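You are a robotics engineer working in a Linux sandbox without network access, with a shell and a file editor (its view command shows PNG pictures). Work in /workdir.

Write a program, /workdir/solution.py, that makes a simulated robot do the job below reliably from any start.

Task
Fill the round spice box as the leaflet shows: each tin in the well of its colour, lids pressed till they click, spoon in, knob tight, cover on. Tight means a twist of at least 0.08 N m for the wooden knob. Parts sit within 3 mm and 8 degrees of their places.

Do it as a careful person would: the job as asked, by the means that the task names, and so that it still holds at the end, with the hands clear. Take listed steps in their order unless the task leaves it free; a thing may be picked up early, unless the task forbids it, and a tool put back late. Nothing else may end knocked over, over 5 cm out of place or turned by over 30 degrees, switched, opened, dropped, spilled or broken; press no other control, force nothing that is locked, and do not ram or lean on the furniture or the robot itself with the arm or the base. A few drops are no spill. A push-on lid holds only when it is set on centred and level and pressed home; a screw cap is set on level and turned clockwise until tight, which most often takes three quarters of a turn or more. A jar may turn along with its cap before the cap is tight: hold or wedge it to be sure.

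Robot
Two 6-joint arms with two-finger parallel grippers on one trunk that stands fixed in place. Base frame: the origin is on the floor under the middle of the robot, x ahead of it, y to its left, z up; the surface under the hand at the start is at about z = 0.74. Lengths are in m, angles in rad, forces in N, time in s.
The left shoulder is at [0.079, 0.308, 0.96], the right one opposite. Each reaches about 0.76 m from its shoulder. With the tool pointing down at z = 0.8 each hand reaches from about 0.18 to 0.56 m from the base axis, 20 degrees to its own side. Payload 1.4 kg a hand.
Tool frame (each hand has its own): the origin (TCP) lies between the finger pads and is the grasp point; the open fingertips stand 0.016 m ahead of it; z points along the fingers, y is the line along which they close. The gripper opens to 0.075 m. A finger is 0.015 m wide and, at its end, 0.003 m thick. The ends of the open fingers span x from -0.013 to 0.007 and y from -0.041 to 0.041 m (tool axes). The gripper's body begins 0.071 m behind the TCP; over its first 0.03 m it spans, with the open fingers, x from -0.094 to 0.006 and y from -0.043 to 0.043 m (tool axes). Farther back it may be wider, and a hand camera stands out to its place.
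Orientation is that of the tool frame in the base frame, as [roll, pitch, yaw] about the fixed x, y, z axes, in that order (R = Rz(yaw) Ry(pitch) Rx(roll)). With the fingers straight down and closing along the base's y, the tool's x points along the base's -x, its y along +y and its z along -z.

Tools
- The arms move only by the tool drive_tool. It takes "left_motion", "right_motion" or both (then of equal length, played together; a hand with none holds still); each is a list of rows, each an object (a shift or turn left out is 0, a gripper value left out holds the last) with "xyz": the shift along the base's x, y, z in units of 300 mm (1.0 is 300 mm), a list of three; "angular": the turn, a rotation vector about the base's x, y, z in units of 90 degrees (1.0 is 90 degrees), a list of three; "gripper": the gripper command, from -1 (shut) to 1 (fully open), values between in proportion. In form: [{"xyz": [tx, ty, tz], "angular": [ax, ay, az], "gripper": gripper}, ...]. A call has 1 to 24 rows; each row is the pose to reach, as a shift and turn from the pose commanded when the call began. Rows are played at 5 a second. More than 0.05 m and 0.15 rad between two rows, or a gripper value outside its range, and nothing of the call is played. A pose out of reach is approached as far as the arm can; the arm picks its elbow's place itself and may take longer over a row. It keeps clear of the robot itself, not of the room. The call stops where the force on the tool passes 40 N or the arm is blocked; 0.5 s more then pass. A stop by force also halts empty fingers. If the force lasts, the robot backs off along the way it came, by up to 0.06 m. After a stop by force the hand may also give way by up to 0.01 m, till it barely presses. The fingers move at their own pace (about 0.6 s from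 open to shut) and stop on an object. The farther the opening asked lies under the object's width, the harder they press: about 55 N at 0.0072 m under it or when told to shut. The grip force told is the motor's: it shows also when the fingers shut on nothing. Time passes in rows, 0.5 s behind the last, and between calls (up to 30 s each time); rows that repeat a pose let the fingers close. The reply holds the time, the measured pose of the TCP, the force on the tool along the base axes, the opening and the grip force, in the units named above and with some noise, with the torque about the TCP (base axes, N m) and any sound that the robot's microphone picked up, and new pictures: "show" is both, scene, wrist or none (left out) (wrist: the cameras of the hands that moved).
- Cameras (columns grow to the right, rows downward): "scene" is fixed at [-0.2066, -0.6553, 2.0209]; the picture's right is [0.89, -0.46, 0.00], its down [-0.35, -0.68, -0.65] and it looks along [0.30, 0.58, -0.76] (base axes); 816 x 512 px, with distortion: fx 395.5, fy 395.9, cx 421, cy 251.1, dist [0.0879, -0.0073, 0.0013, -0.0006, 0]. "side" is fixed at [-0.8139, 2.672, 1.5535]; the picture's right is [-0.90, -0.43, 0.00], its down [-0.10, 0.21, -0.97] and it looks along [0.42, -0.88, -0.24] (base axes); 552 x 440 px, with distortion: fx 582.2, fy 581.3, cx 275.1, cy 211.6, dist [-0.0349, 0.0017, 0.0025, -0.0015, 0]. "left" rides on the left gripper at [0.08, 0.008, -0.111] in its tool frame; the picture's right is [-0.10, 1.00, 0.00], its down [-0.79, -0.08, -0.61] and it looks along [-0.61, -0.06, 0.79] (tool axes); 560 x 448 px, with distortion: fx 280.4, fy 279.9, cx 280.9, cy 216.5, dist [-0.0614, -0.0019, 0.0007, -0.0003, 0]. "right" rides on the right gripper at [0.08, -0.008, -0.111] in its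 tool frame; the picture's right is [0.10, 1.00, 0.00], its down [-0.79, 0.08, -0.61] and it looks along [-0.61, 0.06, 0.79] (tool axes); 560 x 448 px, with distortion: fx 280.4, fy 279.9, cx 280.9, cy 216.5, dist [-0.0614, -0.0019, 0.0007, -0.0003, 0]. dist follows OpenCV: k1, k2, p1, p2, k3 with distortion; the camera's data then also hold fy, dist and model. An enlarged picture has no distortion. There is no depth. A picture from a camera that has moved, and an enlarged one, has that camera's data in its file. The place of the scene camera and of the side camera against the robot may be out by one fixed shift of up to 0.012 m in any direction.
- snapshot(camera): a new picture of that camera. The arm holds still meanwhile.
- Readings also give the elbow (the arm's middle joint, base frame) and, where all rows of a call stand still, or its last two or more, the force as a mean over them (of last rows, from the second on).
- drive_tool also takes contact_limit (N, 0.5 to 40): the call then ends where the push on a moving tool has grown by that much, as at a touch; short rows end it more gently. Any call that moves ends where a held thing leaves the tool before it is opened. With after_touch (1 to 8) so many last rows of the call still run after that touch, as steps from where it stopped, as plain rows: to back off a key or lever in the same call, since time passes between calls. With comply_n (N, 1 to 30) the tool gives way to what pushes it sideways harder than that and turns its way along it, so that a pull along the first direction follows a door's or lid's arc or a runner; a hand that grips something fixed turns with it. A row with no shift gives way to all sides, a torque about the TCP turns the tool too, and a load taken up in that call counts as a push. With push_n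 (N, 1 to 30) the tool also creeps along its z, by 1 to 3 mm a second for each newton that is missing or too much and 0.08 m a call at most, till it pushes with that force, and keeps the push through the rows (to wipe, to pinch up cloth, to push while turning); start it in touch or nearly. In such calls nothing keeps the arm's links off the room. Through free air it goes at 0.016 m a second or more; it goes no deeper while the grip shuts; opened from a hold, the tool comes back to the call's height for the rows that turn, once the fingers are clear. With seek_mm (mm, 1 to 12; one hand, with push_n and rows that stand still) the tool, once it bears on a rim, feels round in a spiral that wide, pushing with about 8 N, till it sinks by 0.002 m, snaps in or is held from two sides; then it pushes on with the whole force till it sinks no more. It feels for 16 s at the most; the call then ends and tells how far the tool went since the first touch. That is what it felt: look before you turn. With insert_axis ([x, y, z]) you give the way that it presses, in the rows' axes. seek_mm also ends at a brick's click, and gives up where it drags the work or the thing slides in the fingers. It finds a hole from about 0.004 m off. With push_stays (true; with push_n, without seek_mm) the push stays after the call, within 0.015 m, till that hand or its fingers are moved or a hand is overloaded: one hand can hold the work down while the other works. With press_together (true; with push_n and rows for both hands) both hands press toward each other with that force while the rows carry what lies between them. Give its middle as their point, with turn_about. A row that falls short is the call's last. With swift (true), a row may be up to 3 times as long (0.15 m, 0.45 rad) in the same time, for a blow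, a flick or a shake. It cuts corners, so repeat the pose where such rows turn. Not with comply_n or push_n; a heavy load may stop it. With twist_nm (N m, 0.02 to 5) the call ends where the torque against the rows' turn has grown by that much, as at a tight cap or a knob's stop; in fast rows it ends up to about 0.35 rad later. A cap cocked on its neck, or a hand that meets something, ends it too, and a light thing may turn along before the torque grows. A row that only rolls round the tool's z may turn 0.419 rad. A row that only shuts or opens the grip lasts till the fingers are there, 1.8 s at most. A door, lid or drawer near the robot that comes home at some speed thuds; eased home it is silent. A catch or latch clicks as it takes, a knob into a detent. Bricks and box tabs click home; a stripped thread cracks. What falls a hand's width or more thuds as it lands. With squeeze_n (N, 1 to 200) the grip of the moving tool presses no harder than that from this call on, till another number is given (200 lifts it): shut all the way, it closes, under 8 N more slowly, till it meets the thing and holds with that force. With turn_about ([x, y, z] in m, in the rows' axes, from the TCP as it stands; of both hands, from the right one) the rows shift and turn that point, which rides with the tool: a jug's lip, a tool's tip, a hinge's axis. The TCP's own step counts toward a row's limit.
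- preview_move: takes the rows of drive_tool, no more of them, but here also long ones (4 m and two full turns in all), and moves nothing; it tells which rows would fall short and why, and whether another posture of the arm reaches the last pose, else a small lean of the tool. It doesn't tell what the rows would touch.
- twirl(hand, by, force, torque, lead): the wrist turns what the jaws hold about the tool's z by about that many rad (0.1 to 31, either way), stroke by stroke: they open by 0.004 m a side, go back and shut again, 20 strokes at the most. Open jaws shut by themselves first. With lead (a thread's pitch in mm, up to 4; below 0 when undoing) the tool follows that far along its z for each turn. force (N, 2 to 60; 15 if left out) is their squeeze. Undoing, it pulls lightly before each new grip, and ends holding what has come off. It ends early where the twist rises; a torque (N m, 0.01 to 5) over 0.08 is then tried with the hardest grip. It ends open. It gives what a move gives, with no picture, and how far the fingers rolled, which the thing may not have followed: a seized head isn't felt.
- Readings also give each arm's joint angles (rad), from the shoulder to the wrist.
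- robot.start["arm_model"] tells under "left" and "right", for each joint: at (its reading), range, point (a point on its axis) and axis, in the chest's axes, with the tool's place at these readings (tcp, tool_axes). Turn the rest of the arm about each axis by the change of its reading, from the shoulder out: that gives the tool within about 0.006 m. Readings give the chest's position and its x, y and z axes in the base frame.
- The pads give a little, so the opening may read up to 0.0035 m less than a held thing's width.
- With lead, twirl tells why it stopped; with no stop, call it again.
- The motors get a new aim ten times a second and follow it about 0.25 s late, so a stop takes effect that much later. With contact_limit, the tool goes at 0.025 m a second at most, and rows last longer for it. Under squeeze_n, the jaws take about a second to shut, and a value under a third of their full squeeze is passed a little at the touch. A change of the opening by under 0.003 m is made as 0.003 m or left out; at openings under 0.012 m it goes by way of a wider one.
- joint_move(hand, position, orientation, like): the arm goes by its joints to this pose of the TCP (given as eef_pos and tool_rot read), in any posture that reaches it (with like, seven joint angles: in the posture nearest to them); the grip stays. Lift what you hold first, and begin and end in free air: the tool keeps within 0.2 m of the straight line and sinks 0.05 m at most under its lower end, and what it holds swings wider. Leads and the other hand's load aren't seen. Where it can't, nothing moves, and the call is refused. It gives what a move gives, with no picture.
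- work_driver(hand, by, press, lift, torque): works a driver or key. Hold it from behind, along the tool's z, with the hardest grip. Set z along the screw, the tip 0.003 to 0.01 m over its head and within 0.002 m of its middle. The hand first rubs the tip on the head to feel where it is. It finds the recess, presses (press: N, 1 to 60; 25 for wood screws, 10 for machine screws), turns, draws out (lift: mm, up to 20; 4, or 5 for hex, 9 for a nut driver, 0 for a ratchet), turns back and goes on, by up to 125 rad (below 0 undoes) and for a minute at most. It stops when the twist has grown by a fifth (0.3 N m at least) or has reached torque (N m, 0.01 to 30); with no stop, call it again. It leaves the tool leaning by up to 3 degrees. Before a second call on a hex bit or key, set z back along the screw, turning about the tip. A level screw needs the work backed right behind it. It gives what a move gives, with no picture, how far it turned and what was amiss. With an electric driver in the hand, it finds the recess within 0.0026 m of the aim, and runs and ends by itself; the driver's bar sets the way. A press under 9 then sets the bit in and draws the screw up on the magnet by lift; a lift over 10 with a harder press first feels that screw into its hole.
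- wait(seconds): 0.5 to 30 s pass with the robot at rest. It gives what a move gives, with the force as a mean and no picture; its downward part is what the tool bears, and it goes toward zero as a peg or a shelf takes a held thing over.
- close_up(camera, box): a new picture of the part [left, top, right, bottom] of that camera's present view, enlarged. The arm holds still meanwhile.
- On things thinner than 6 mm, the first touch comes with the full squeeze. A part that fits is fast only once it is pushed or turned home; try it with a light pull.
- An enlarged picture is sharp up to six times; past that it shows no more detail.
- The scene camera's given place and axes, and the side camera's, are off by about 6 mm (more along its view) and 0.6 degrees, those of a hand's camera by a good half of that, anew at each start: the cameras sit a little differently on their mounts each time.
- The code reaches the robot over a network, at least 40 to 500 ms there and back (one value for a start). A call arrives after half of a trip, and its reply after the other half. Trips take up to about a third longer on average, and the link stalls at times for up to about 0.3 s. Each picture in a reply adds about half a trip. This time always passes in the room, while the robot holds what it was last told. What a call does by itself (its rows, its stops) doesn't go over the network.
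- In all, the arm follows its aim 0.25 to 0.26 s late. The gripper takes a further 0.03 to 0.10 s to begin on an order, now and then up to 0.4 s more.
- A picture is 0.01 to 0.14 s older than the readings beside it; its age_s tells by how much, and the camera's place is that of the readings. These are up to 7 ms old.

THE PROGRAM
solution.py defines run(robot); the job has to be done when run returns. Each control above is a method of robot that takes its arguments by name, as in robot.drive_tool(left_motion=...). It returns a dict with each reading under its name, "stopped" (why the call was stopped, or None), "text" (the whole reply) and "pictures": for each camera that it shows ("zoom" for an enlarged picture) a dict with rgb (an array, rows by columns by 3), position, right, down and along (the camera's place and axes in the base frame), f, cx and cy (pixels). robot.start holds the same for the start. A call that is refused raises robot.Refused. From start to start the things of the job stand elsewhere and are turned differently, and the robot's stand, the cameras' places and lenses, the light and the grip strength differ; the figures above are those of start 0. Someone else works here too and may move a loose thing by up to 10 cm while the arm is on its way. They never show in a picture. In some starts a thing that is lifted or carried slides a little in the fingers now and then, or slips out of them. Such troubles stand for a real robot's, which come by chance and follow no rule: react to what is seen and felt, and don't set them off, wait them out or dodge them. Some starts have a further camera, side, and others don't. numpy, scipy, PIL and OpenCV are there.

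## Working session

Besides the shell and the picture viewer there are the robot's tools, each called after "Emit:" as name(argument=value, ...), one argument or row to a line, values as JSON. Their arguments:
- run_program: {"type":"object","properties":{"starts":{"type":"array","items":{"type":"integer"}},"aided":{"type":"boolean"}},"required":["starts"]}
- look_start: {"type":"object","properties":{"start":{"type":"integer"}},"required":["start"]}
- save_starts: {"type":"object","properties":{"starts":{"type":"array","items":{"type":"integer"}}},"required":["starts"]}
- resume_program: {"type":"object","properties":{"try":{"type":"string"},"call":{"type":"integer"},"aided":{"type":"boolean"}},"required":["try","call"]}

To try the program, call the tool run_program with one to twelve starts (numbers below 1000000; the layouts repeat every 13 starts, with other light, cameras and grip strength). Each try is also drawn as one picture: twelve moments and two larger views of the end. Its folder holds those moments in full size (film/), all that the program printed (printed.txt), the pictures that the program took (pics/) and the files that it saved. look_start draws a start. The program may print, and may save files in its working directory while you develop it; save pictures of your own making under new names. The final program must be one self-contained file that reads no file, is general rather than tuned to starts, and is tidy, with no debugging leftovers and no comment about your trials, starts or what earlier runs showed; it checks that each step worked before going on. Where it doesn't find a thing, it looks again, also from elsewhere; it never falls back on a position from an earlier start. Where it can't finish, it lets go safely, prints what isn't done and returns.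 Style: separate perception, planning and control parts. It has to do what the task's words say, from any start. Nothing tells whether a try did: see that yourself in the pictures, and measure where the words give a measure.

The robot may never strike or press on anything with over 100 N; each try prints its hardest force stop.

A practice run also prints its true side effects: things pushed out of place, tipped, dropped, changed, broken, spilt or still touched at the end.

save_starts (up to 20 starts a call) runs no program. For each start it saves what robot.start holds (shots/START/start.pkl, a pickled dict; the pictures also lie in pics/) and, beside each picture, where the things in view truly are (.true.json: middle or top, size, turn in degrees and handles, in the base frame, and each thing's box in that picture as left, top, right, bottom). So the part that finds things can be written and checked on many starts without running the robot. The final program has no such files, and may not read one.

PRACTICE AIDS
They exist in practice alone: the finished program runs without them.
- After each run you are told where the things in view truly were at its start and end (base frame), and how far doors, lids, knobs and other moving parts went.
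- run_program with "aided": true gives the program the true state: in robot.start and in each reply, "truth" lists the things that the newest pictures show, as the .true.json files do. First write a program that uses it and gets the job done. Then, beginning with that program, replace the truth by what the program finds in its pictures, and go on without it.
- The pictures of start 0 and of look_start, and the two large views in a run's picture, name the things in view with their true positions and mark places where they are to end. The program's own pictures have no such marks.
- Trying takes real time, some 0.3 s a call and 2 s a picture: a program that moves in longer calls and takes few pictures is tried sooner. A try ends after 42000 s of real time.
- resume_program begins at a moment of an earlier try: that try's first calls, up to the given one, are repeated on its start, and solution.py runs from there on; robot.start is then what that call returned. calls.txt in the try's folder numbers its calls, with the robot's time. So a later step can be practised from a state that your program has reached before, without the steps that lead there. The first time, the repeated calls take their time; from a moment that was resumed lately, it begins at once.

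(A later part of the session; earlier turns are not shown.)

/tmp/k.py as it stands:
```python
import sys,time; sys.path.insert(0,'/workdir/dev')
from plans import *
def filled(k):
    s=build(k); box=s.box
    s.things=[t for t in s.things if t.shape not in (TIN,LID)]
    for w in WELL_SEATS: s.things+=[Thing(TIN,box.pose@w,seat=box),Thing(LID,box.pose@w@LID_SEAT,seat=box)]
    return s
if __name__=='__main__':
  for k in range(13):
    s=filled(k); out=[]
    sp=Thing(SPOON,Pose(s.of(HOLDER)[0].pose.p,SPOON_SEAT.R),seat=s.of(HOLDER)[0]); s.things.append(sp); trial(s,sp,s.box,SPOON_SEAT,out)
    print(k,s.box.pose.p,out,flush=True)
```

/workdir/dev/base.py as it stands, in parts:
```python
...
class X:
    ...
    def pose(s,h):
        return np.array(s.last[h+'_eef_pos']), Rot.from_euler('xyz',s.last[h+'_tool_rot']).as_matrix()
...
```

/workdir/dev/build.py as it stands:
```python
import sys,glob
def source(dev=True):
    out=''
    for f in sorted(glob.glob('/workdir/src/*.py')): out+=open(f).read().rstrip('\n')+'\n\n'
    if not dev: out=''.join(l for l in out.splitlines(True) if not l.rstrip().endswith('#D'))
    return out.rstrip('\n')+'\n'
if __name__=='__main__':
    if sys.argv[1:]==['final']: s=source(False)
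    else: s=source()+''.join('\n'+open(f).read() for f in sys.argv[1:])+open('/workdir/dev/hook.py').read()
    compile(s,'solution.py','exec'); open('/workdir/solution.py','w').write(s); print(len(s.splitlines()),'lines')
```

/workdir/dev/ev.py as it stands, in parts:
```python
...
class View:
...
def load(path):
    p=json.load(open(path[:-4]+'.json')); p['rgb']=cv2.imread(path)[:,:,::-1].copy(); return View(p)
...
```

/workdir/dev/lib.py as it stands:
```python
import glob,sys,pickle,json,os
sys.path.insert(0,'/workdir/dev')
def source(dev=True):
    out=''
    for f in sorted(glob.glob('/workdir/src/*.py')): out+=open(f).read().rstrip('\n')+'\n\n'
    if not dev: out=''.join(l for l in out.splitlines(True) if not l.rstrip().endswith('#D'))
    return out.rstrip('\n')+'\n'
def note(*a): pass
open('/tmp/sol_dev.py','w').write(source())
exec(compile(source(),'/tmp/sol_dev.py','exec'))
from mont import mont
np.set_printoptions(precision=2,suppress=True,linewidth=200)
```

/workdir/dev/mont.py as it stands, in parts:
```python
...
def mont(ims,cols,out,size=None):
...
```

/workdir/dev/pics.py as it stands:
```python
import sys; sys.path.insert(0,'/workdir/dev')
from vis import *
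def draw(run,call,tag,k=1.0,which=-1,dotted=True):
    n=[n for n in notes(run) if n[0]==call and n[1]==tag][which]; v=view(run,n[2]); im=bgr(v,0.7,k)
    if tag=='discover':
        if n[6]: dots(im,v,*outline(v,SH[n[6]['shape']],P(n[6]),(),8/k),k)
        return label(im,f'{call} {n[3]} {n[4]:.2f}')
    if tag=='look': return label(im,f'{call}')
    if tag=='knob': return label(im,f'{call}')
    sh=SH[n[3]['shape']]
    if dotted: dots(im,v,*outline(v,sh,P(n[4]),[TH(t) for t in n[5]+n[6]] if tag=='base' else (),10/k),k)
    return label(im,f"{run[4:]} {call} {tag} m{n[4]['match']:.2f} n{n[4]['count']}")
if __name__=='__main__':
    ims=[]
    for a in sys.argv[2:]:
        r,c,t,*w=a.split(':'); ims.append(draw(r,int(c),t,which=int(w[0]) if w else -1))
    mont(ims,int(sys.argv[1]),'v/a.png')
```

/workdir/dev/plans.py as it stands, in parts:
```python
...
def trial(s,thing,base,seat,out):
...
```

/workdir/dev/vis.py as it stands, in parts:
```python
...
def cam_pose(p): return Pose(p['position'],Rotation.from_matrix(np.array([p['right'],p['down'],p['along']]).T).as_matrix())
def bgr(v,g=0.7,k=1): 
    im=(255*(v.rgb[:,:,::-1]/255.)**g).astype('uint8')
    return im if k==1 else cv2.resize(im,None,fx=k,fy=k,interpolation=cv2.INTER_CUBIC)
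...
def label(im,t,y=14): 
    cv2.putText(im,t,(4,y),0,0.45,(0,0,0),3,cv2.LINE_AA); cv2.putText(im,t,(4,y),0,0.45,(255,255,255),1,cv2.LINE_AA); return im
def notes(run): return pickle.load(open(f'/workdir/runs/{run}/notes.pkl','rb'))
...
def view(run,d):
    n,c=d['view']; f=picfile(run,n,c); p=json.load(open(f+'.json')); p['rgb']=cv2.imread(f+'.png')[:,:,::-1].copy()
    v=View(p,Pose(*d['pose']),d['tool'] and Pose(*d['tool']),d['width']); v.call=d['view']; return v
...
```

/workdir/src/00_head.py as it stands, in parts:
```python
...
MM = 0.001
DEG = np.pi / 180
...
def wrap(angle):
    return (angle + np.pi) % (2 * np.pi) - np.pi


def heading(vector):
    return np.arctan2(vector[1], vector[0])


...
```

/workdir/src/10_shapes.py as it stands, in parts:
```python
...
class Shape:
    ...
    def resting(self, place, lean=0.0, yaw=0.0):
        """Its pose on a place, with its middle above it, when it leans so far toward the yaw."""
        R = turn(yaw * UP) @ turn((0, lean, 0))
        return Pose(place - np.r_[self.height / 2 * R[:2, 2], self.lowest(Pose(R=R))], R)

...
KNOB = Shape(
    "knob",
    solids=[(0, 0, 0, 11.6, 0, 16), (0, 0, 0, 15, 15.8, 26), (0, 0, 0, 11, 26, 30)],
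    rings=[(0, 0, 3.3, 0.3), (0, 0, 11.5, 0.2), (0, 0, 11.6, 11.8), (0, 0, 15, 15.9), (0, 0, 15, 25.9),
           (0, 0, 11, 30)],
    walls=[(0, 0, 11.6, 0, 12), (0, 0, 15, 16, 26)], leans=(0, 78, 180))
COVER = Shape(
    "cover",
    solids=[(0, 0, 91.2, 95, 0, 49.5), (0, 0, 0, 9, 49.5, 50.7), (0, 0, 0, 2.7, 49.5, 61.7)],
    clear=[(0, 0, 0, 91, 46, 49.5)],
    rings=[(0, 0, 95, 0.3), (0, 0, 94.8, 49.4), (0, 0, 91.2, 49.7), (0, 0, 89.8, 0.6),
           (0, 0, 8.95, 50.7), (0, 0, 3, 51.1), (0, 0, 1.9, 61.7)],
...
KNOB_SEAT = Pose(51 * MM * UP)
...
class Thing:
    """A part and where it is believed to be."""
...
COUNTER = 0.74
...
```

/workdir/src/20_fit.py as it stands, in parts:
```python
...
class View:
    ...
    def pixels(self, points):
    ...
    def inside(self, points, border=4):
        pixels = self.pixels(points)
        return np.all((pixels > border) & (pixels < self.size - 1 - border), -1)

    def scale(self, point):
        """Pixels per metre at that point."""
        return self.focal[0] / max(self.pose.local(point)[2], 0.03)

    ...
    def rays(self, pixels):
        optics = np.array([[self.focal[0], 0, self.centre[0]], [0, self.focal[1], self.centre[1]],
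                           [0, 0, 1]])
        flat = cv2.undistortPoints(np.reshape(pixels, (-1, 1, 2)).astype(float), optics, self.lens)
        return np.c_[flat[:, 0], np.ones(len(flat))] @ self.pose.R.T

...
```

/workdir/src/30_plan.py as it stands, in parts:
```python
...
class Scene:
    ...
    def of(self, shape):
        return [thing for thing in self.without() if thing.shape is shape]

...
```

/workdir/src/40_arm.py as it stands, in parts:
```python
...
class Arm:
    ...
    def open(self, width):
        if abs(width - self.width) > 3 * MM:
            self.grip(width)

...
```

```bash
cd /workdir && cp /tmp/k.py dev/filled.py && cat > dev/tumble.py <<'E'
import sys,time; sys.path.insert(0,'/workdir/dev')
from filled import *
cases=[(3,(0.337,-0.612),180,0),(2,(0.62,-0.61),75,151),(8,(0.28,-0.16),180,0),(4,(0.5,-0.41),180,0),(1,(0.19,-0.44),180,0),(2,(0.62,-0.61),180,0)]
cases+=[(3,(0.337,-0.612),l,h) for l,h in ((78,0),(90,45),(78,90),(90,135),(78,200),(90,270))]
for k,p,l,h in cases[int(sys.argv[1])::2]:
    s=filled(k); out=[]; t=time.time()
    s.things.append(Thing(KNOB,KNOB.resting(np.r_[p,COUNTER],l*DEG-1e-3,h*DEG)))
    trial(s,s.of(KNOB)[0],s.of(COVER)[0],KNOB_SEAT,out)
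    print(k,l,h,'%.0fs'%(time.time()-t),' '.join(out),flush=True)
E
(python dev/tumble.py 0 & python dev/tumble.py 1; wait) 2>&1 | tail -20
```

```text
2 75 151 0s knob(0.63,-0.62)r46/-29>-29/-140R[14,7] knob(0.58,-0.53)r28/-20>28/0[14,14] stroke 175
3 180 0 14s knob(0.34,-0.61)r51/-50>-27/-86R[10,11] knob(0.34,-0.58)r50/-92>-27/-100R[11,12] knob(0.38,-0.53)r15/-40>15/-10[14,14] stroke 220
8 180 0 9s knob(0.28,-0.16)r-30/30>46/56R[11,11] knob(0.34,-0.20)r-29/58>48/-20R[13,12] knob(0.39,-0.19)r15/20>15/10[14,14] stroke 220
4 180 0 26s knob(0.50,-0.41)r46/-10>-33/58R[12,8] knob(0.51,-0.45)r-29/-118>48/-10R[10,14] knob(0.53,-0.40)r15/-10>15/10[14,14] stroke 225
1 180 0 7s knob(0.19,-0.44)r-30/-30>49/-88R[10,10] knob(0.26,-0.40)r-29/-88>48/40R[12,10] knob(0.30,-0.40)r15/-40>15/0[13,14] stroke 225
3 78 0 1s knob(0.32,-0.61)r-27/-4>48/-40R[3,14] knob(0.36,-0.55)r15/-40>15/-10[14,14] stroke 220
3 78 90 0s knob(0.34,-0.63)r50/-92>-27/-100R[11,12] knob(0.38,-0.53)r15/-40>15/-10[14,14] stroke 220
3 78 200 1s knob(0.35,-0.61)r-30/-160>48/-40R[10,14] knob(0.38,-0.57)r15/-40>15/-10[14,14] stroke 220
2 180 0 26s knob(0.62,-0.61)r46/-30>-33/-88R[12,11] knob(0.46,-0.45)r37/-94>-38/-100R[9,11] knob(0.46,-0.43)r22/-20>22/0[14,14] stroke 175
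3 90 45 1s knob(0.33,-0.62)r33/-135>-46/-120R[6,5] knob(0.36,-0.53)r15/-40>15/-10[14,14] stroke 220
3 90 135 1s knob(0.35,-0.62)r51/-45>-30/-110R[14,12] knob(0.38,-0.57)r15/-40>15/-10[14,14] stroke 220
3 90 270 9s knob(0.34,-0.60)r15/-90>15/-90R[13,12] knob(0.36,-0.53)r-27/-86>48/-40R[11,14] knob(0.38,-0.53)r15/-40>15/-10[14,14] stroke 220
```

```bash
cd /workdir && rm -f runs/0*/ck_*.pkl && python dev/build.py
```

```text
2144 lines
```

Emit:
run_program(
  starts=[16,20,18,19,23,24],
)

```text
start 16: the program ran to its end; ended at 1110 s after 559 calls; force stops 0; side effects: none; picture: runs/025_start16/film.png
truly, at the start (base frame, m): round spice box middle [0.448, -0.088, 0.755], turned -97.0 degrees; turmeric tin middle [0.458, 0.267, 0.765], turned -90.0 degrees; chili tin middle [0.649, 0.243, 0.761], turned 134.0 degrees; salt tin middle [0.522, 0.27, 0.765], turned -177.0 degrees; mint tin middle [0.382, 0.377, 0.761], turned 137.0 degrees; cumin tin middle [0.536, 0.185, 0.765], turned -90.0 degrees; mustard tin middle [0.458, 0.185, 0.765], turned -90.0 degrees; coriander tin middle [0.554, 0.109, 0.765], turned 9.0 degrees; spice spoon middle [0.443, -0.528, 0.777], turned -89.0 degrees; glazed box cover middle [0.481, -0.393, 0.779], turned -89.0 degrees; clear lid middle [0.382, 0.226, 0.755], turned -86.0 degrees; clear lid middle [0.229, 0.284, 0.751], turned -87.0 degrees; clear lid middle [0.511, 0.408, 0.751], turned -138.0 degrees; clear lid middle [0.258, -0.086, 0.751], turned -25.0 degrees; clear lid middle [0.257, 0.015, 0.751], turned -176.0 degrees; clear lid middle [0.259, -0.323, 0.759], turned -33.0 degrees
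truly, at the end (base frame, m): round spice box middle [0.448, -0.088, 0.755], turned -97.0 degrees; turmeric tin middle [0.448, -0.089, 0.767], turned -136.0 degrees; chili tin middle [0.441, -0.146, 0.767], turned 38.0 degrees; salt tin middle [0.494, -0.123, 0.767], turned 116.0 degrees; mint tin middle [0.501, -0.066, 0.767], turned 110.0 degrees; cumin tin middle [0.454, -0.031, 0.767], turned -138.0 degrees; mustard tin middle [0.401, -0.054, 0.767], turned -79.0 degrees; coriander tin middle [0.394, -0.111, 0.767], turned -6.0 degrees; spice spoon middle [0.374, -0.079, 0.775], turned -98.0 degrees; glazed box cover middle [0.448, -0.089, 0.793], turned -175.0 degrees; clear lid middle [0.454, -0.031, 0.794], turned -112.0 degrees; clear lid middle [0.441, -0.146, 0.794], turned -153.0 degrees; clear lid middle [0.394, -0.111, 0.794], turned 153.0 degrees; clear lid middle [0.448, -0.089, 0.794], turned -61.0 degrees; clear lid middle [0.501, -0.066, 0.794], turned 144.0 degrees; clear lid middle [0.494, -0.123, 0.794], turned 53.0 degrees
The spice box is filled and covered.
calls 559 real s 1266 cpu 157

start 20: the program ran to its end; ended at 1168 s after 528 calls; force stops 0; side effects: none; picture: runs/025_start20/film.png
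truly, at the start (base frame, m): round spice box middle [0.519, 0.055, 0.755], turned -81.0 degrees; turmeric tin middle [0.508, 0.417, 0.765], turned -90.0 degrees; chili tin middle [0.486, 0.51, 0.761], turned 102.0 degrees; salt tin middle [0.435, 0.429, 0.765], turned -132.0 degrees; mint tin middle [0.337, 0.118, 0.761], turned -152.0 degrees; cumin tin middle [0.594, 0.319, 0.765], turned -161.0 degrees; mustard tin middle [0.508, 0.335, 0.765], turned -90.0 degrees; coriander tin middle [0.731, 0.327, 0.761], turned 152.0 degrees; spice spoon middle [0.479, -0.368, 0.777], turned -89.0 degrees; glazed box cover middle [0.517, -0.232, 0.779], turned -89.0 degrees; clear lid middle [0.371, 0.529, 0.751], turned -24.0 degrees; clear lid middle [0.43, 0.253, 0.755], turned -90.0 degrees; clear lid middle [0.352, 0.417, 0.755], turned -90.0 degrees; clear lid middle [0.506, 0.232, 0.755], turned -81.0 degrees; clear lid middle [0.358, 0.289, 0.755], turned -176.0 degrees; clear lid middle [0.288, -0.023, 0.751], turned -37.0 degrees
truly, at the end (base frame, m): round spice box middle [0.519, 0.055, 0.755], turned -81.0 degrees; turmeric tin middle [0.52, 0.055, 0.767], turned -143.0 degrees; chili tin middle [0.529, -0.002, 0.767], turned -16.0 degrees; salt tin middle [0.574, 0.035, 0.767], turned 165.0 degrees; mint tin middle [0.564, 0.092, 0.767], turned -121.0 degrees; cumin tin middle [0.51, 0.112, 0.767], turned 149.0 degrees; mustard tin middle [0.465, 0.075, 0.767], turned -103.0 degrees; coriander tin middle [0.474, 0.018, 0.767], turned 8.0 degrees; glazed box cover middle [0.52, 0.055, 0.793], turned 178.0 degrees; clear lid middle [0.465, 0.075, 0.794], turned -98.0 degrees; clear lid middle [0.564, 0.092, 0.794], turned -99.0 degrees; clear lid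 middle [0.529, -0.002, 0.794], turned -135.0 degrees; clear lid middle [0.52, 0.055, 0.794], turned -103.0 degrees; clear lid middle [0.51, 0.112, 0.794], turned 163.0 degrees; clear lid middle [0.574, 0.035, 0.794], turned -7.0 degrees; clear lid middle [0.474, 0.018, 0.794], turned 62.0 degrees
Trouble: the lid is not where it was.
The spice box is filled and covered.
calls 528 real s 1274 cpu 119

start 18: the program ran to its end; ended at 1079 s after 519 calls; force stops 0; side effects: none; picture: runs/025_start18/film.png
truly, at the start (base frame, m): round spice box middle [0.465, 0.037, 0.755], turned -113.0 degrees; turmeric tin middle [0.455, 0.4, 0.765], turned -88.0 degrees; chili tin middle [0.377, 0.396, 0.765], turned -88.0 degrees; salt tin middle [0.498, 0.509, 0.761], turned 126.0 degrees; mint tin middle [0.386, 0.225, 0.765], turned -2.0 degrees; cumin tin middle [0.537, 0.321, 0.765], turned -88.0 degrees; mustard tin middle [0.459, 0.318, 0.765], turned -88.0 degrees; coriander tin middle [0.235, 0.182, 0.761], turned -67.0 degrees; spice spoon middle [0.429, -0.36, 0.777], turned -86.0 degrees; glazed box cover middle [0.46, -0.223, 0.779], turned -86.0 degrees; clear lid middle [0.588, 0.474, 0.753], turned 11.0 degrees; clear lid middle [0.412, 0.565, 0.751], turned -142.0 degrees; clear lid middle [0.3, 0.529, 0.751], turned 143.0 degrees; clear lid middle [0.303, 0.311, 0.755], turned -88.0 degrees; clear lid middle [0.473, 0.237, 0.755], turned -34.0 degrees; clear lid middle [0.261, 0.053, 0.751], turned -148.0 degrees
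truly, at the end (base frame, m): round spice box middle [0.465, 0.038, 0.755], turned -113.0 degrees; turmeric tin middle [0.465, 0.038, 0.767], turned -144.0 degrees; chili tin middle [0.442, -0.016, 0.767], turned -72.0 degrees; salt tin middle [0.5, -0.008, 0.767], turned 25.0 degrees; mint tin middle [0.522, 0.045, 0.767], turned -25.0 degrees; cumin tin middle [0.487, 0.091, 0.767], turned -172.0 degrees; mustard tin middle [0.43, 0.083, 0.767], turned -108.0 degrees; coriander tin middle [0.407, 0.031, 0.767], turned -87.0 degrees; spice spoon middle [0.395, 0.066, 0.775], turned -113.0 degrees; glazed box cover middle [0.466, 0.038, 0.793], turned 172.0 degrees; clear lid middle [0.487, 0.091, 0.794], turned -33.0 degrees; clear lid middle [0.43, 0.083, 0.794], turned 143.0 degrees; clear lid middle [0.442, -0.016, 0.794], turned 50.0 degrees; clear lid middle [0.5, -0.008, 0.794], turned -167.0 degrees; clear lid middle [0.522, 0.045, 0.794], turned -54.0 degrees; clear lid middle [0.465, 0.038, 0.794], turned -109.0 degrees
The spice box is filled and covered.
calls 519 real s 1220 cpu 125

start 19: the program ran to its end; ended at 1169 s after 534 calls; force stops 0; side effects: none; picture: runs/025_start19/film.png
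truly, at the start (base frame, m): round spice box middle [0.449, -0.032, 0.755], turned -87.0 degrees; turmeric tin middle [0.458, 0.317, 0.765], turned -90.0 degrees; chili tin middle [0.224, 0.165, 0.761], turned -82.0 degrees; salt tin middle [0.555, 0.271, 0.765], turned -140.0 degrees; mint tin middle [0.252, -0.099, 0.761], turned -31.0 degrees; cumin tin middle [0.558, 0.475, 0.761], turned -137.0 degrees; mustard tin middle [0.458, 0.235, 0.765], turned -90.0 degrees; coriander tin middle [0.536, 0.153, 0.765], turned -90.0 degrees; spice spoon middle [0.424, -0.494, 0.777], turned -87.0 degrees; glazed box cover middle [0.456, -0.357, 0.779], turned -87.0 degrees; clear lid middle [0.38, 0.235, 0.755], turned -90.0 degrees; clear lid middle [0.345, 0.156, 0.755], turned -169.0 degrees; clear lid middle [0.411, 0.388, 0.753], turned 110.0 degrees; clear lid middle [0.302, 0.235, 0.755], turned -90.0 degrees; clear lid middle [0.294, 0.048, 0.751], turned 45.0 degrees; clear lid middle [0.289, -0.412, 0.759], turned 0.0 degrees
truly, at the end (base frame, m): round spice box middle [0.449, -0.032, 0.755], turned -87.0 degrees; turmeric tin middle [0.449, -0.032, 0.767], turned -130.0 degrees; chili tin middle [0.451, -0.09, 0.767], turned -62.0 degrees; salt tin middle [0.5, -0.058, 0.767], turned 168.0 degrees; mint tin middle [0.497, -0.001, 0.767], turned -48.0 degrees; cumin tin middle [0.446, 0.026, 0.767], turned 165.0 degrees; mustard tin middle [0.397, -0.005, 0.767], turned -82.0 degrees; coriander tin middle [0.399, -0.063, 0.767], turned -117.0 degrees; spice spoon middle [0.374, -0.035, 0.775], turned -87.0 degrees; glazed box cover middle [0.448, -0.032, 0.793], turned -172.0 degrees; clear lid middle [0.446, 0.026, 0.794], turned -117.0 degrees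; clear lid middle [0.5, -0.058, 0.794], turned 154.0 degrees; clear lid middle [0.397, -0.005, 0.794], turned 50.0 degrees; clear lid middle [0.451, -0.09, 0.794], turned -119.0 degrees; clear lid middle [0.449, -0.032, 0.794], turned 26.0 degrees; clear lid middle [0.399, -0.063, 0.794], turned 62.0 degrees
The spice box is filled and covered.
calls 534 real s 1294 cpu 134

start 23: the program ran to its end; ended at 870 s after 469 calls; force stops 0; side effects: none; picture: runs/025_start23/film.png
truly, at the start (base frame, m): round spice box middle [0.419, -0.042, 0.755], turned -84.0 degrees; turmeric tin middle [0.408, 0.317, 0.765], turned -90.0 degrees; chili tin middle [0.583, 0.482, 0.761], turned 131.0 degrees; salt tin middle [0.683, 0.271, 0.761], turned -70.0 degrees; mint tin middle [0.222, -0.125, 0.761], turned 143.0 degrees; cumin tin middle [0.325, 0.305, 0.765], turned 123.0 degrees; mustard tin middle [0.408, 0.235, 0.765], turned -90.0 degrees; coriander tin middle [0.479, 0.162, 0.765], turned -18.0 degrees; spice spoon middle [0.372, -0.497, 0.777], turned -92.0 degrees; glazed box cover middle [0.418, -0.364, 0.779], turned -92.0 degrees; clear lid middle [0.455, 0.459, 0.751], turned -72.0 degrees; clear lid middle [0.317, 0.47, 0.751], turned 28.0 degrees; clear lid middle [0.336, 0.165, 0.755], turned 120.0 degrees; clear lid middle [0.208, -0.002, 0.751], turned -77.0 degrees; clear lid middle [0.253, 0.188, 0.755], turned -76.0 degrees; clear lid middle [0.191, -0.218, 0.751], turned 74.0 degrees
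truly, at the end (base frame, m): round spice box middle [0.419, -0.042, 0.755], turned -84.0 degrees; turmeric tin middle [0.418, -0.043, 0.767], turned -136.0 degrees; chili tin middle [0.426, -0.1, 0.767], turned 7.0 degrees; salt tin middle [0.471, -0.066, 0.767], turned -114.0 degrees; mint tin middle [0.465, -0.007, 0.767], turned 159.0 degrees; cumin tin middle [0.412, 0.016, 0.767], turned 69.0 degrees; mustard tin middle [0.365, -0.019, 0.767], turned -75.0 degrees; coriander tin middle [0.372, -0.076, 0.767], turned -141.0 degrees; glazed box cover middle [0.418, -0.364, 0.779], turned -92.0 degrees; clear lid middle [0.412, 0.016, 0.794], turned -138.0 degrees; clear lid middle [0.365, -0.019, 0.794], turned -49.0 degrees; clear lid middle [0.465, -0.007, 0.794], turned 119.0 degrees; clear lid middle [0.418, -0.043, 0.794], turned -60.0 degrees; clear lid middle [0.471, -0.066, 0.794], turned -122.0 degrees; clear lid middle [0.191, -0.218, 0.751], turned 74.0 degrees; clear lid middle [0.426, -0.1, 0.794], turned -77.0 degrees
Trouble: the salt is not where it was.
Trouble: the lid is not where it was.
Trouble: the lid is not where it was.
Trouble: the lid is not where it was.
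Trouble: the lid is not where it was.
Trouble: the lid is not where it was.
Trouble: the lid is not where it was.
Trouble: the lid is not where it was.
Trouble: the lid is not where it was.
Trouble: the lid is not where it was.
Not done: the lid of well 5, the spoon, the knob, the cover.
calls 469 real s 1020 cpu 178

start 24: the program ran to its end; ended at 1008 s after 549 calls; force stops 0; side effects: none; picture: runs/025_start24/film.png
truly, at the start (base frame, m): round spice box middle [0.457, -0.053, 0.755], turned -81.0 degrees; turmeric tin middle [0.458, 0.367, 0.765], turned -90.0 degrees; chili tin middle [0.378, 0.461, 0.761], turned -118.0 degrees; salt tin middle [0.497, 0.445, 0.761], turned 9.0 degrees; mint tin middle [0.701, 0.247, 0.761], turned -121.0 degrees; cumin tin middle [0.536, 0.285, 0.765], turned -90.0 degrees; mustard tin middle [0.458, 0.285, 0.765], turned -90.0 degrees; coriander tin middle [0.378, 0.364, 0.765], turned -161.0 degrees; spice spoon middle [0.414, -0.43, 0.777], turned -94.0 degrees; glazed box cover middle [0.463, -0.298, 0.779], turned -94.0 degrees; clear lid middle [0.383, 0.26, 0.755], turned 3.0 degrees; clear lid middle [0.452, 0.183, 0.755], turned -22.0 degrees; clear lid middle [0.232, 0.386, 0.753], turned -132.0 degrees; clear lid middle [0.342, 0.183, 0.755], turned -99.0 degrees; clear lid middle [0.295, 0.075, 0.751], turned -41.0 degrees; clear lid middle [0.349, -0.436, 0.759], turned 172.0 degrees
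truly, at the end (base frame, m): round spice box middle [0.458, -0.052, 0.755], turned -81.0 degrees; turmeric tin middle [0.458, -0.053, 0.767], turned -142.0 degrees; chili tin middle [0.467, -0.11, 0.767], turned 125.0 degrees; salt tin middle [0.512, -0.074, 0.767], turned -50.0 degrees; mint tin middle [0.502, -0.016, 0.767], turned -124.0 degrees; cumin tin middle [0.448, 0.005, 0.767], turned -142.0 degrees; mustard tin middle [0.403, -0.031, 0.767], turned -79.0 degrees; coriander tin middle [0.412, -0.088, 0.767], turned 170.0 degrees; spice spoon middle [0.384, -0.064, 0.775], turned -83.0 degrees; glazed box cover middle [0.457, -0.052, 0.793], turned -171.0 degrees; clear lid middle [0.448, 0.005, 0.794], turned -24.0 degrees; clear lid middle [0.502, -0.016, 0.794], turned -57.0 degrees; clear lid middle [0.412, -0.088, 0.794], turned -105.0 degrees; clear lid middle [0.512, -0.074, 0.794], turned -130.0 degrees; clear lid middle [0.458, -0.053, 0.794], turned -73.0 degrees; clear lid middle [0.403, -0.031, 0.794], turned -126.0 degrees
The spice box is filled and covered.
calls 549 real s 1207 cpu 129
```

```bash
cd /workdir && python dev/log.py 025_start23 0 9999 plan,inspect,trouble | tail -32
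```

```text
312 inspect lid m 0.41 n 288 d [-5.6  0.   1.6] lean [-0.6  1.2]
314 trouble the lid is not where it was
316 plan lid [454.7 460.7 738.3] left 15 None
320 inspect lid m 0.82 n 278 d [-0.7 -1.8 -1. ] lean [0.6 0.4]
339 plan lid [ 249.9 -547.7  744.2] right 15 None
342 inspect lid m 0.81 n 286 d [ 1.9  2.7 -0.2] lean [11.5  1.3]
357 plan lid [311.5 471.6 737.7] left 15 None
361 inspect lid m 0.84 n 276 d [ 2.5 -1.6  0. ] lean [0.7 0.8]
382 plan lid [ 188.1 -222.3  740.3] right -10 None
385 inspect lid m 0.37 n 285 d [-6.1 -0.2 -0.2] lean [0.  3.2]
387 trouble the lid is not where it was
393 plan lid [ 188.2 -222.2  740.8] right -10 None
396 inspect lid m 0.42 n 285 d [-6.2 -0.4 -1.7] lean [-0.5  0.9]
398 trouble the lid is not where it was
404 plan lid [ 187.5 -222.9  740.8] right -10 None
407 inspect lid m 0.37 n 287 d [-6.6  0.2  1.8] lean [-0.6  1.5]
409 trouble the lid is not where it was
415 plan lid [ 187.6 -222.7  740.4] right -10 None
418 inspect lid m 0.37 n 282 d [-4.3  0.5 -3. ] lean [-0.2  3.2]
420 trouble the lid is not where it was
426 plan lid [ 187.4 -222.6  740.8] right -10 None
429 inspect lid m 0.41 n 280 d [-4.2  0.4 -4. ] lean [-0.2  0.4]
431 trouble the lid is not where it was
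437 plan lid [ 188.  -222.5  740.6] right -10 None
440 inspect lid m 0.42 n 284 d [-5.7 -0.1 -1.9] lean [-0.4  0.8]
442 trouble the lid is not where it was
448 plan lid [ 187.6 -222.1  740.7] right -10 None
451 inspect lid m 0.37 n 277 d [-5.  -0.4 -2.1] lean [0.5 1.1]
453 trouble the lid is not where it was
459 plan lid [ 187.8 -222.1  740.6] right -10 None
462 inspect lid m 0.41 n 287 d [-6.7 -0.8  1.5] lean [0.4 1.5]
464 trouble the lid is not where it was
```

```bash
cd /workdir && python dev/log.py 025_start23 380 394 plan,inspect,trouble,discover,follow; python dev/log.py 025_start23 0 330 plan,trouble | tail -14; python dev/pics.py 3 025_start23:385:inspect 025_start23:396:inspect 025_start23:342:inspect
```

```text
380 follow r [-0.27 -1.13  0.51 -0.58 -0.9  -0.41] [ 1 -1  1 -1 -1 -1] [-0.9  0.9  1.7]
382 discover tin 0.47 [ 185.  -222.7  743. ] lid
382 plan lid [ 188.1 -222.3  740.3] right -10 None
384 follow r [ 0.12 -0.19  0.32 -0.05  0.12  0.  ] [-1  1  1 -1 -1  1] [-1.5 -0.6 -0.2]
385 inspect lid m 0.37 n 285 d [-6.1 -0.2 -0.2] lean [0.  3.2]
387 discover tin 0.48 [ 154.6 -246.2  743. ] None
387 trouble the lid is not where it was
389 follow r [-0.07 -0.19  0.13 -0.11  0.04 -0.12] [ 0 -1 -1  1  0  0] [ 0.1 -0.4 -0. ]
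391 follow r [-0.25 -0.16  0.33 -0.1   0.03 -0.1 ] [ 1  1 -1  1  1 -1] [-0.1 -1.5 -0.7]
393 discover tin 0.52 [ 185.8 -224.2  743. ] lid
393 plan lid [ 188.2 -222.2  740.8] right -10 None
103 plan mint [ 219.6 -129.9  739.8] right 8 None
130 plan salt [683.7 272.2 743.2] left 34 None
135 trouble the salt is not where it was
141 plan salt [602.1 299.2 737.5] left 22 None
159 plan cumin [323.1 299.2 751.1] left 8 None
175 plan chili [579.4 479.5 747.4] left 28 None
196 plan mustard [408.  232.6 742.1] left 8 None
214 plan coriander [479.7 157.3 742.6] left 15 None
235 plan lid [205.7  -5.9 740.5] right 0 None
259 plan lid [334.5 163.4 746.7] left 15 None
285 plan lid [251.2 186.3 746.8] right 15 None
309 plan lid [ 187.3 -222.6  740.4] right -10 None
314 trouble the lid is not where it was
316 plan lid [454.7 460.7 738.3] left 15 None
```

View /workdir/v/a.png

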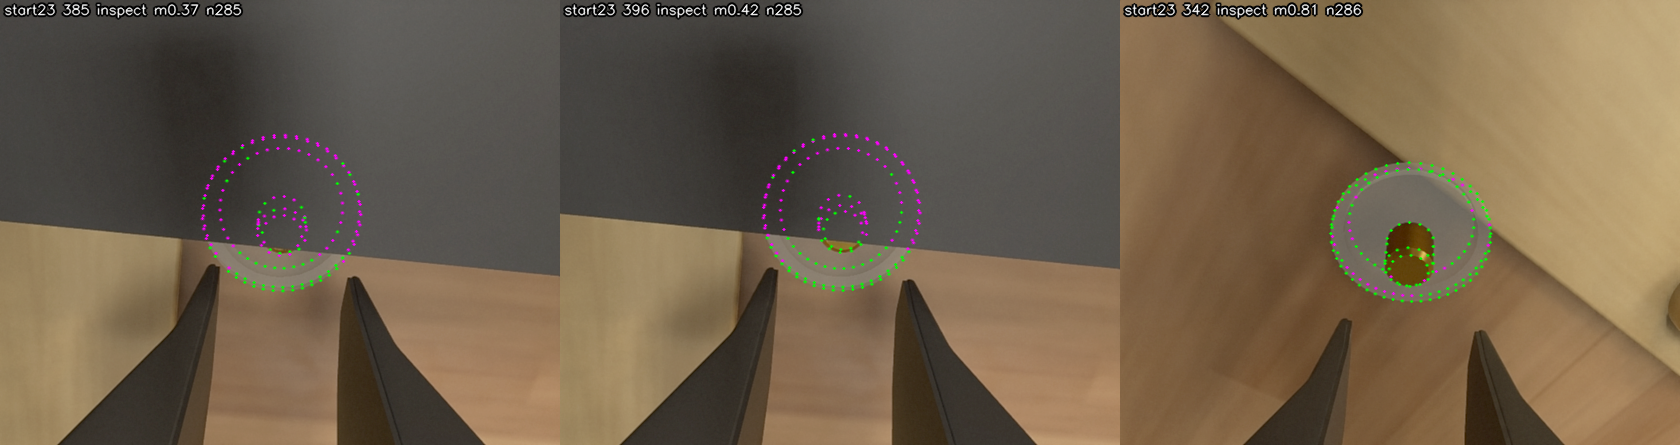

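```bash
cd /workdir && python - <<'E'
import sys; sys.path.insert(0,'/workdir/dev')
from vis import *
run='025_start23'
for call,px in ((385,[(0,221),(559,275)]),(396,[(0,214),(559,268)])):
    n=[n for n in notes(run) if n[0]==call and n[1]=='inspect'][0]; v=view(run,n[2])
    print(v.pose.p/MM, 'az',wrap(heading(v.tool.R[:,1])-np.pi/2)/DEG)
    for r in v.rays(np.array(px,float)):
        print([((v.pose.p+r*(z-v.pose.p[2])/r[2])/MM).round() for z in (0.8,0.82,0.84,0.86)])
ims=[]
for n in notes(run):
    if n[1]=='look' and len(ims)<40:
        v=view(run,n[2])
        if v.inside(np.array([0.15,v.pose.p[1],0.84])):
            im=bgr(v); 
            for z,x,c in ((0.86,0.15,(0,0,255)),(0.84,0.155,(0,255,0))):
                for u in v.pixels(np.array([(x,y,z) for y in np.arange(-0.45,0.45,0.01)])): cv2.circle(im,tuple(np.clip(u,-9,999).astype(int).tolist()),1,c,-1)
            ims.append(label(im,f'{n[0]} {v.pose.p}'))
print(len(ims)); mont(ims[:3],3,'v/a.png')
E
```

```text
[ 131.22 -231.81  935.18] az 0.13502805513812194
[array([ 176., -290.,  800.]), array([ 169., -282.,  820.]), array([ 162., -273.,  840.]), array([ 156., -264.,  860.])]
[array([ 175., -156.,  800.]), array([ 168., -167.,  820.]), array([ 162., -178.,  840.]), array([ 156., -190.,  860.])]
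[ 132.22 -232.45  935.96] az 0.04460589262054694
[array([ 174., -291.,  800.]), array([ 168., -282.,  820.]), array([ 162., -274.,  840.]), array([ 156., -265.,  860.])]
[array([ 174., -156.,  800.]), array([ 167., -167.,  820.]), array([ 161., -179.,  840.]), array([ 155., -190.,  860.])]
2
```

View /workdir/v/a.png

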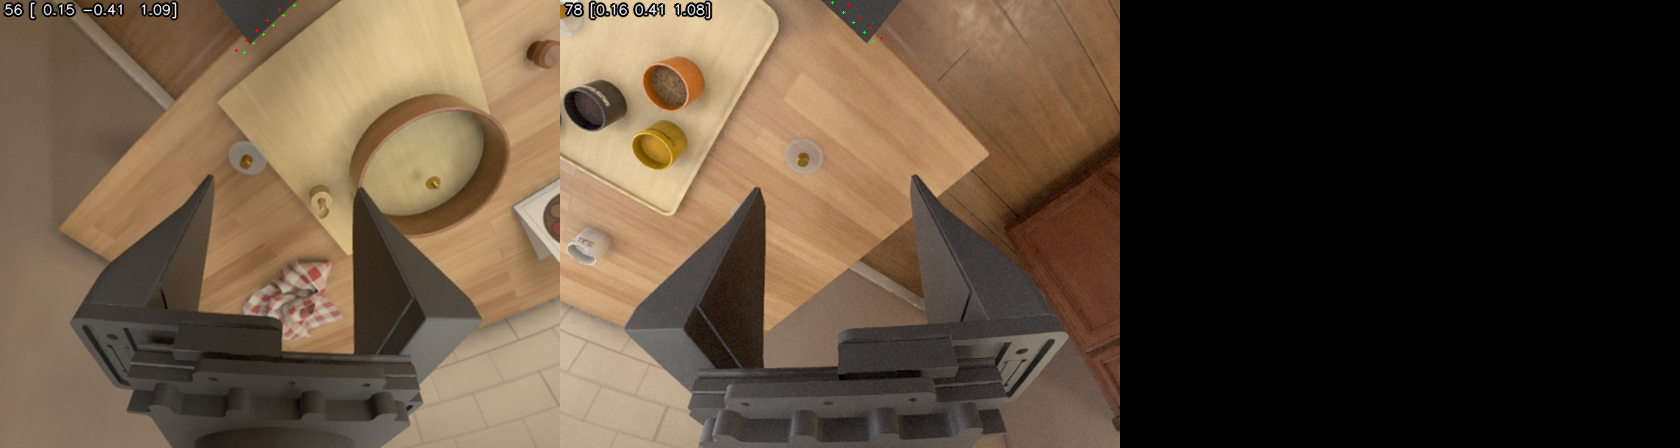

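```bash
cd /workdir && python - <<'E'
import sys; sys.path.insert(0,'/workdir/dev')
from vis import *
ims=[]
for k in range(13):
    s=pickle.load(open(f'shots/{k}/start.pkl','rb'))
    if 'side' not in s['pictures']: continue
    p=s['pictures']['side']; v=View(p,cam_pose(p)); sg=np.sign(v.pose.p[1])
    c=np.array([0.15,0.43*sg,0.85]); print(k,v.pose.p,v.scale(c))
    if len(ims)>=4: continue
    K=8; im=bgr(v,0.6,K)
    for z,col in ((0.84,(0,255,0)),(0.88,(0,0,255))):
        pts=np.array([(x,0.43*sg,z) for x in np.arange(0.15,-0.05,-0.02)]+[(0.15,y*sg,z) for y in np.arange(0.43,0,-0.03)])
        for u in v.pixels(pts): cv2.circle(im,tuple(((u+.5)*K).astype(int).tolist()),2,col,-1)
    r=int(0.2*v.scale(c)*K)
    ims.append(cv2.resize(cv2.getRectSubPix(im,(2*r,2*r),tuple(((v.pixels(c)+.5)*K).tolist())),(420,420),interpolation=cv2.INTER_AREA))
mont(ims,4,'v/a.png')
E
```

```text
0 [-0.81  2.67  1.55] 229.61949930782868
1 [-0.46  2.15  2.  ] 147.88774770035752
2 [-0.76  2.16  1.4 ] 208.09806781935282
3 [-0.54  2.24  1.55] 212.28133357016628
4 [-0.69 -0.65  1.59] 530.2670347119193
5 [-0.79  2.25  1.56] 204.15890095604604
6 [ 0.65 -0.47  2.15] 237.44714213700587
7 [-0.71  2.62  1.74] 232.35513480507535
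8 [-0.31  2.45  1.6 ] 265.0123153070516
9 [-0.89  2.68  1.38] 230.1187547351769
10 [-0.73 -0.76  1.4 ] 342.0726079929831
11 [-0.9  -0.62  2.05] 378.4748088973208
12 [-1.4  -0.57  1.78] 214.41939655973866
```

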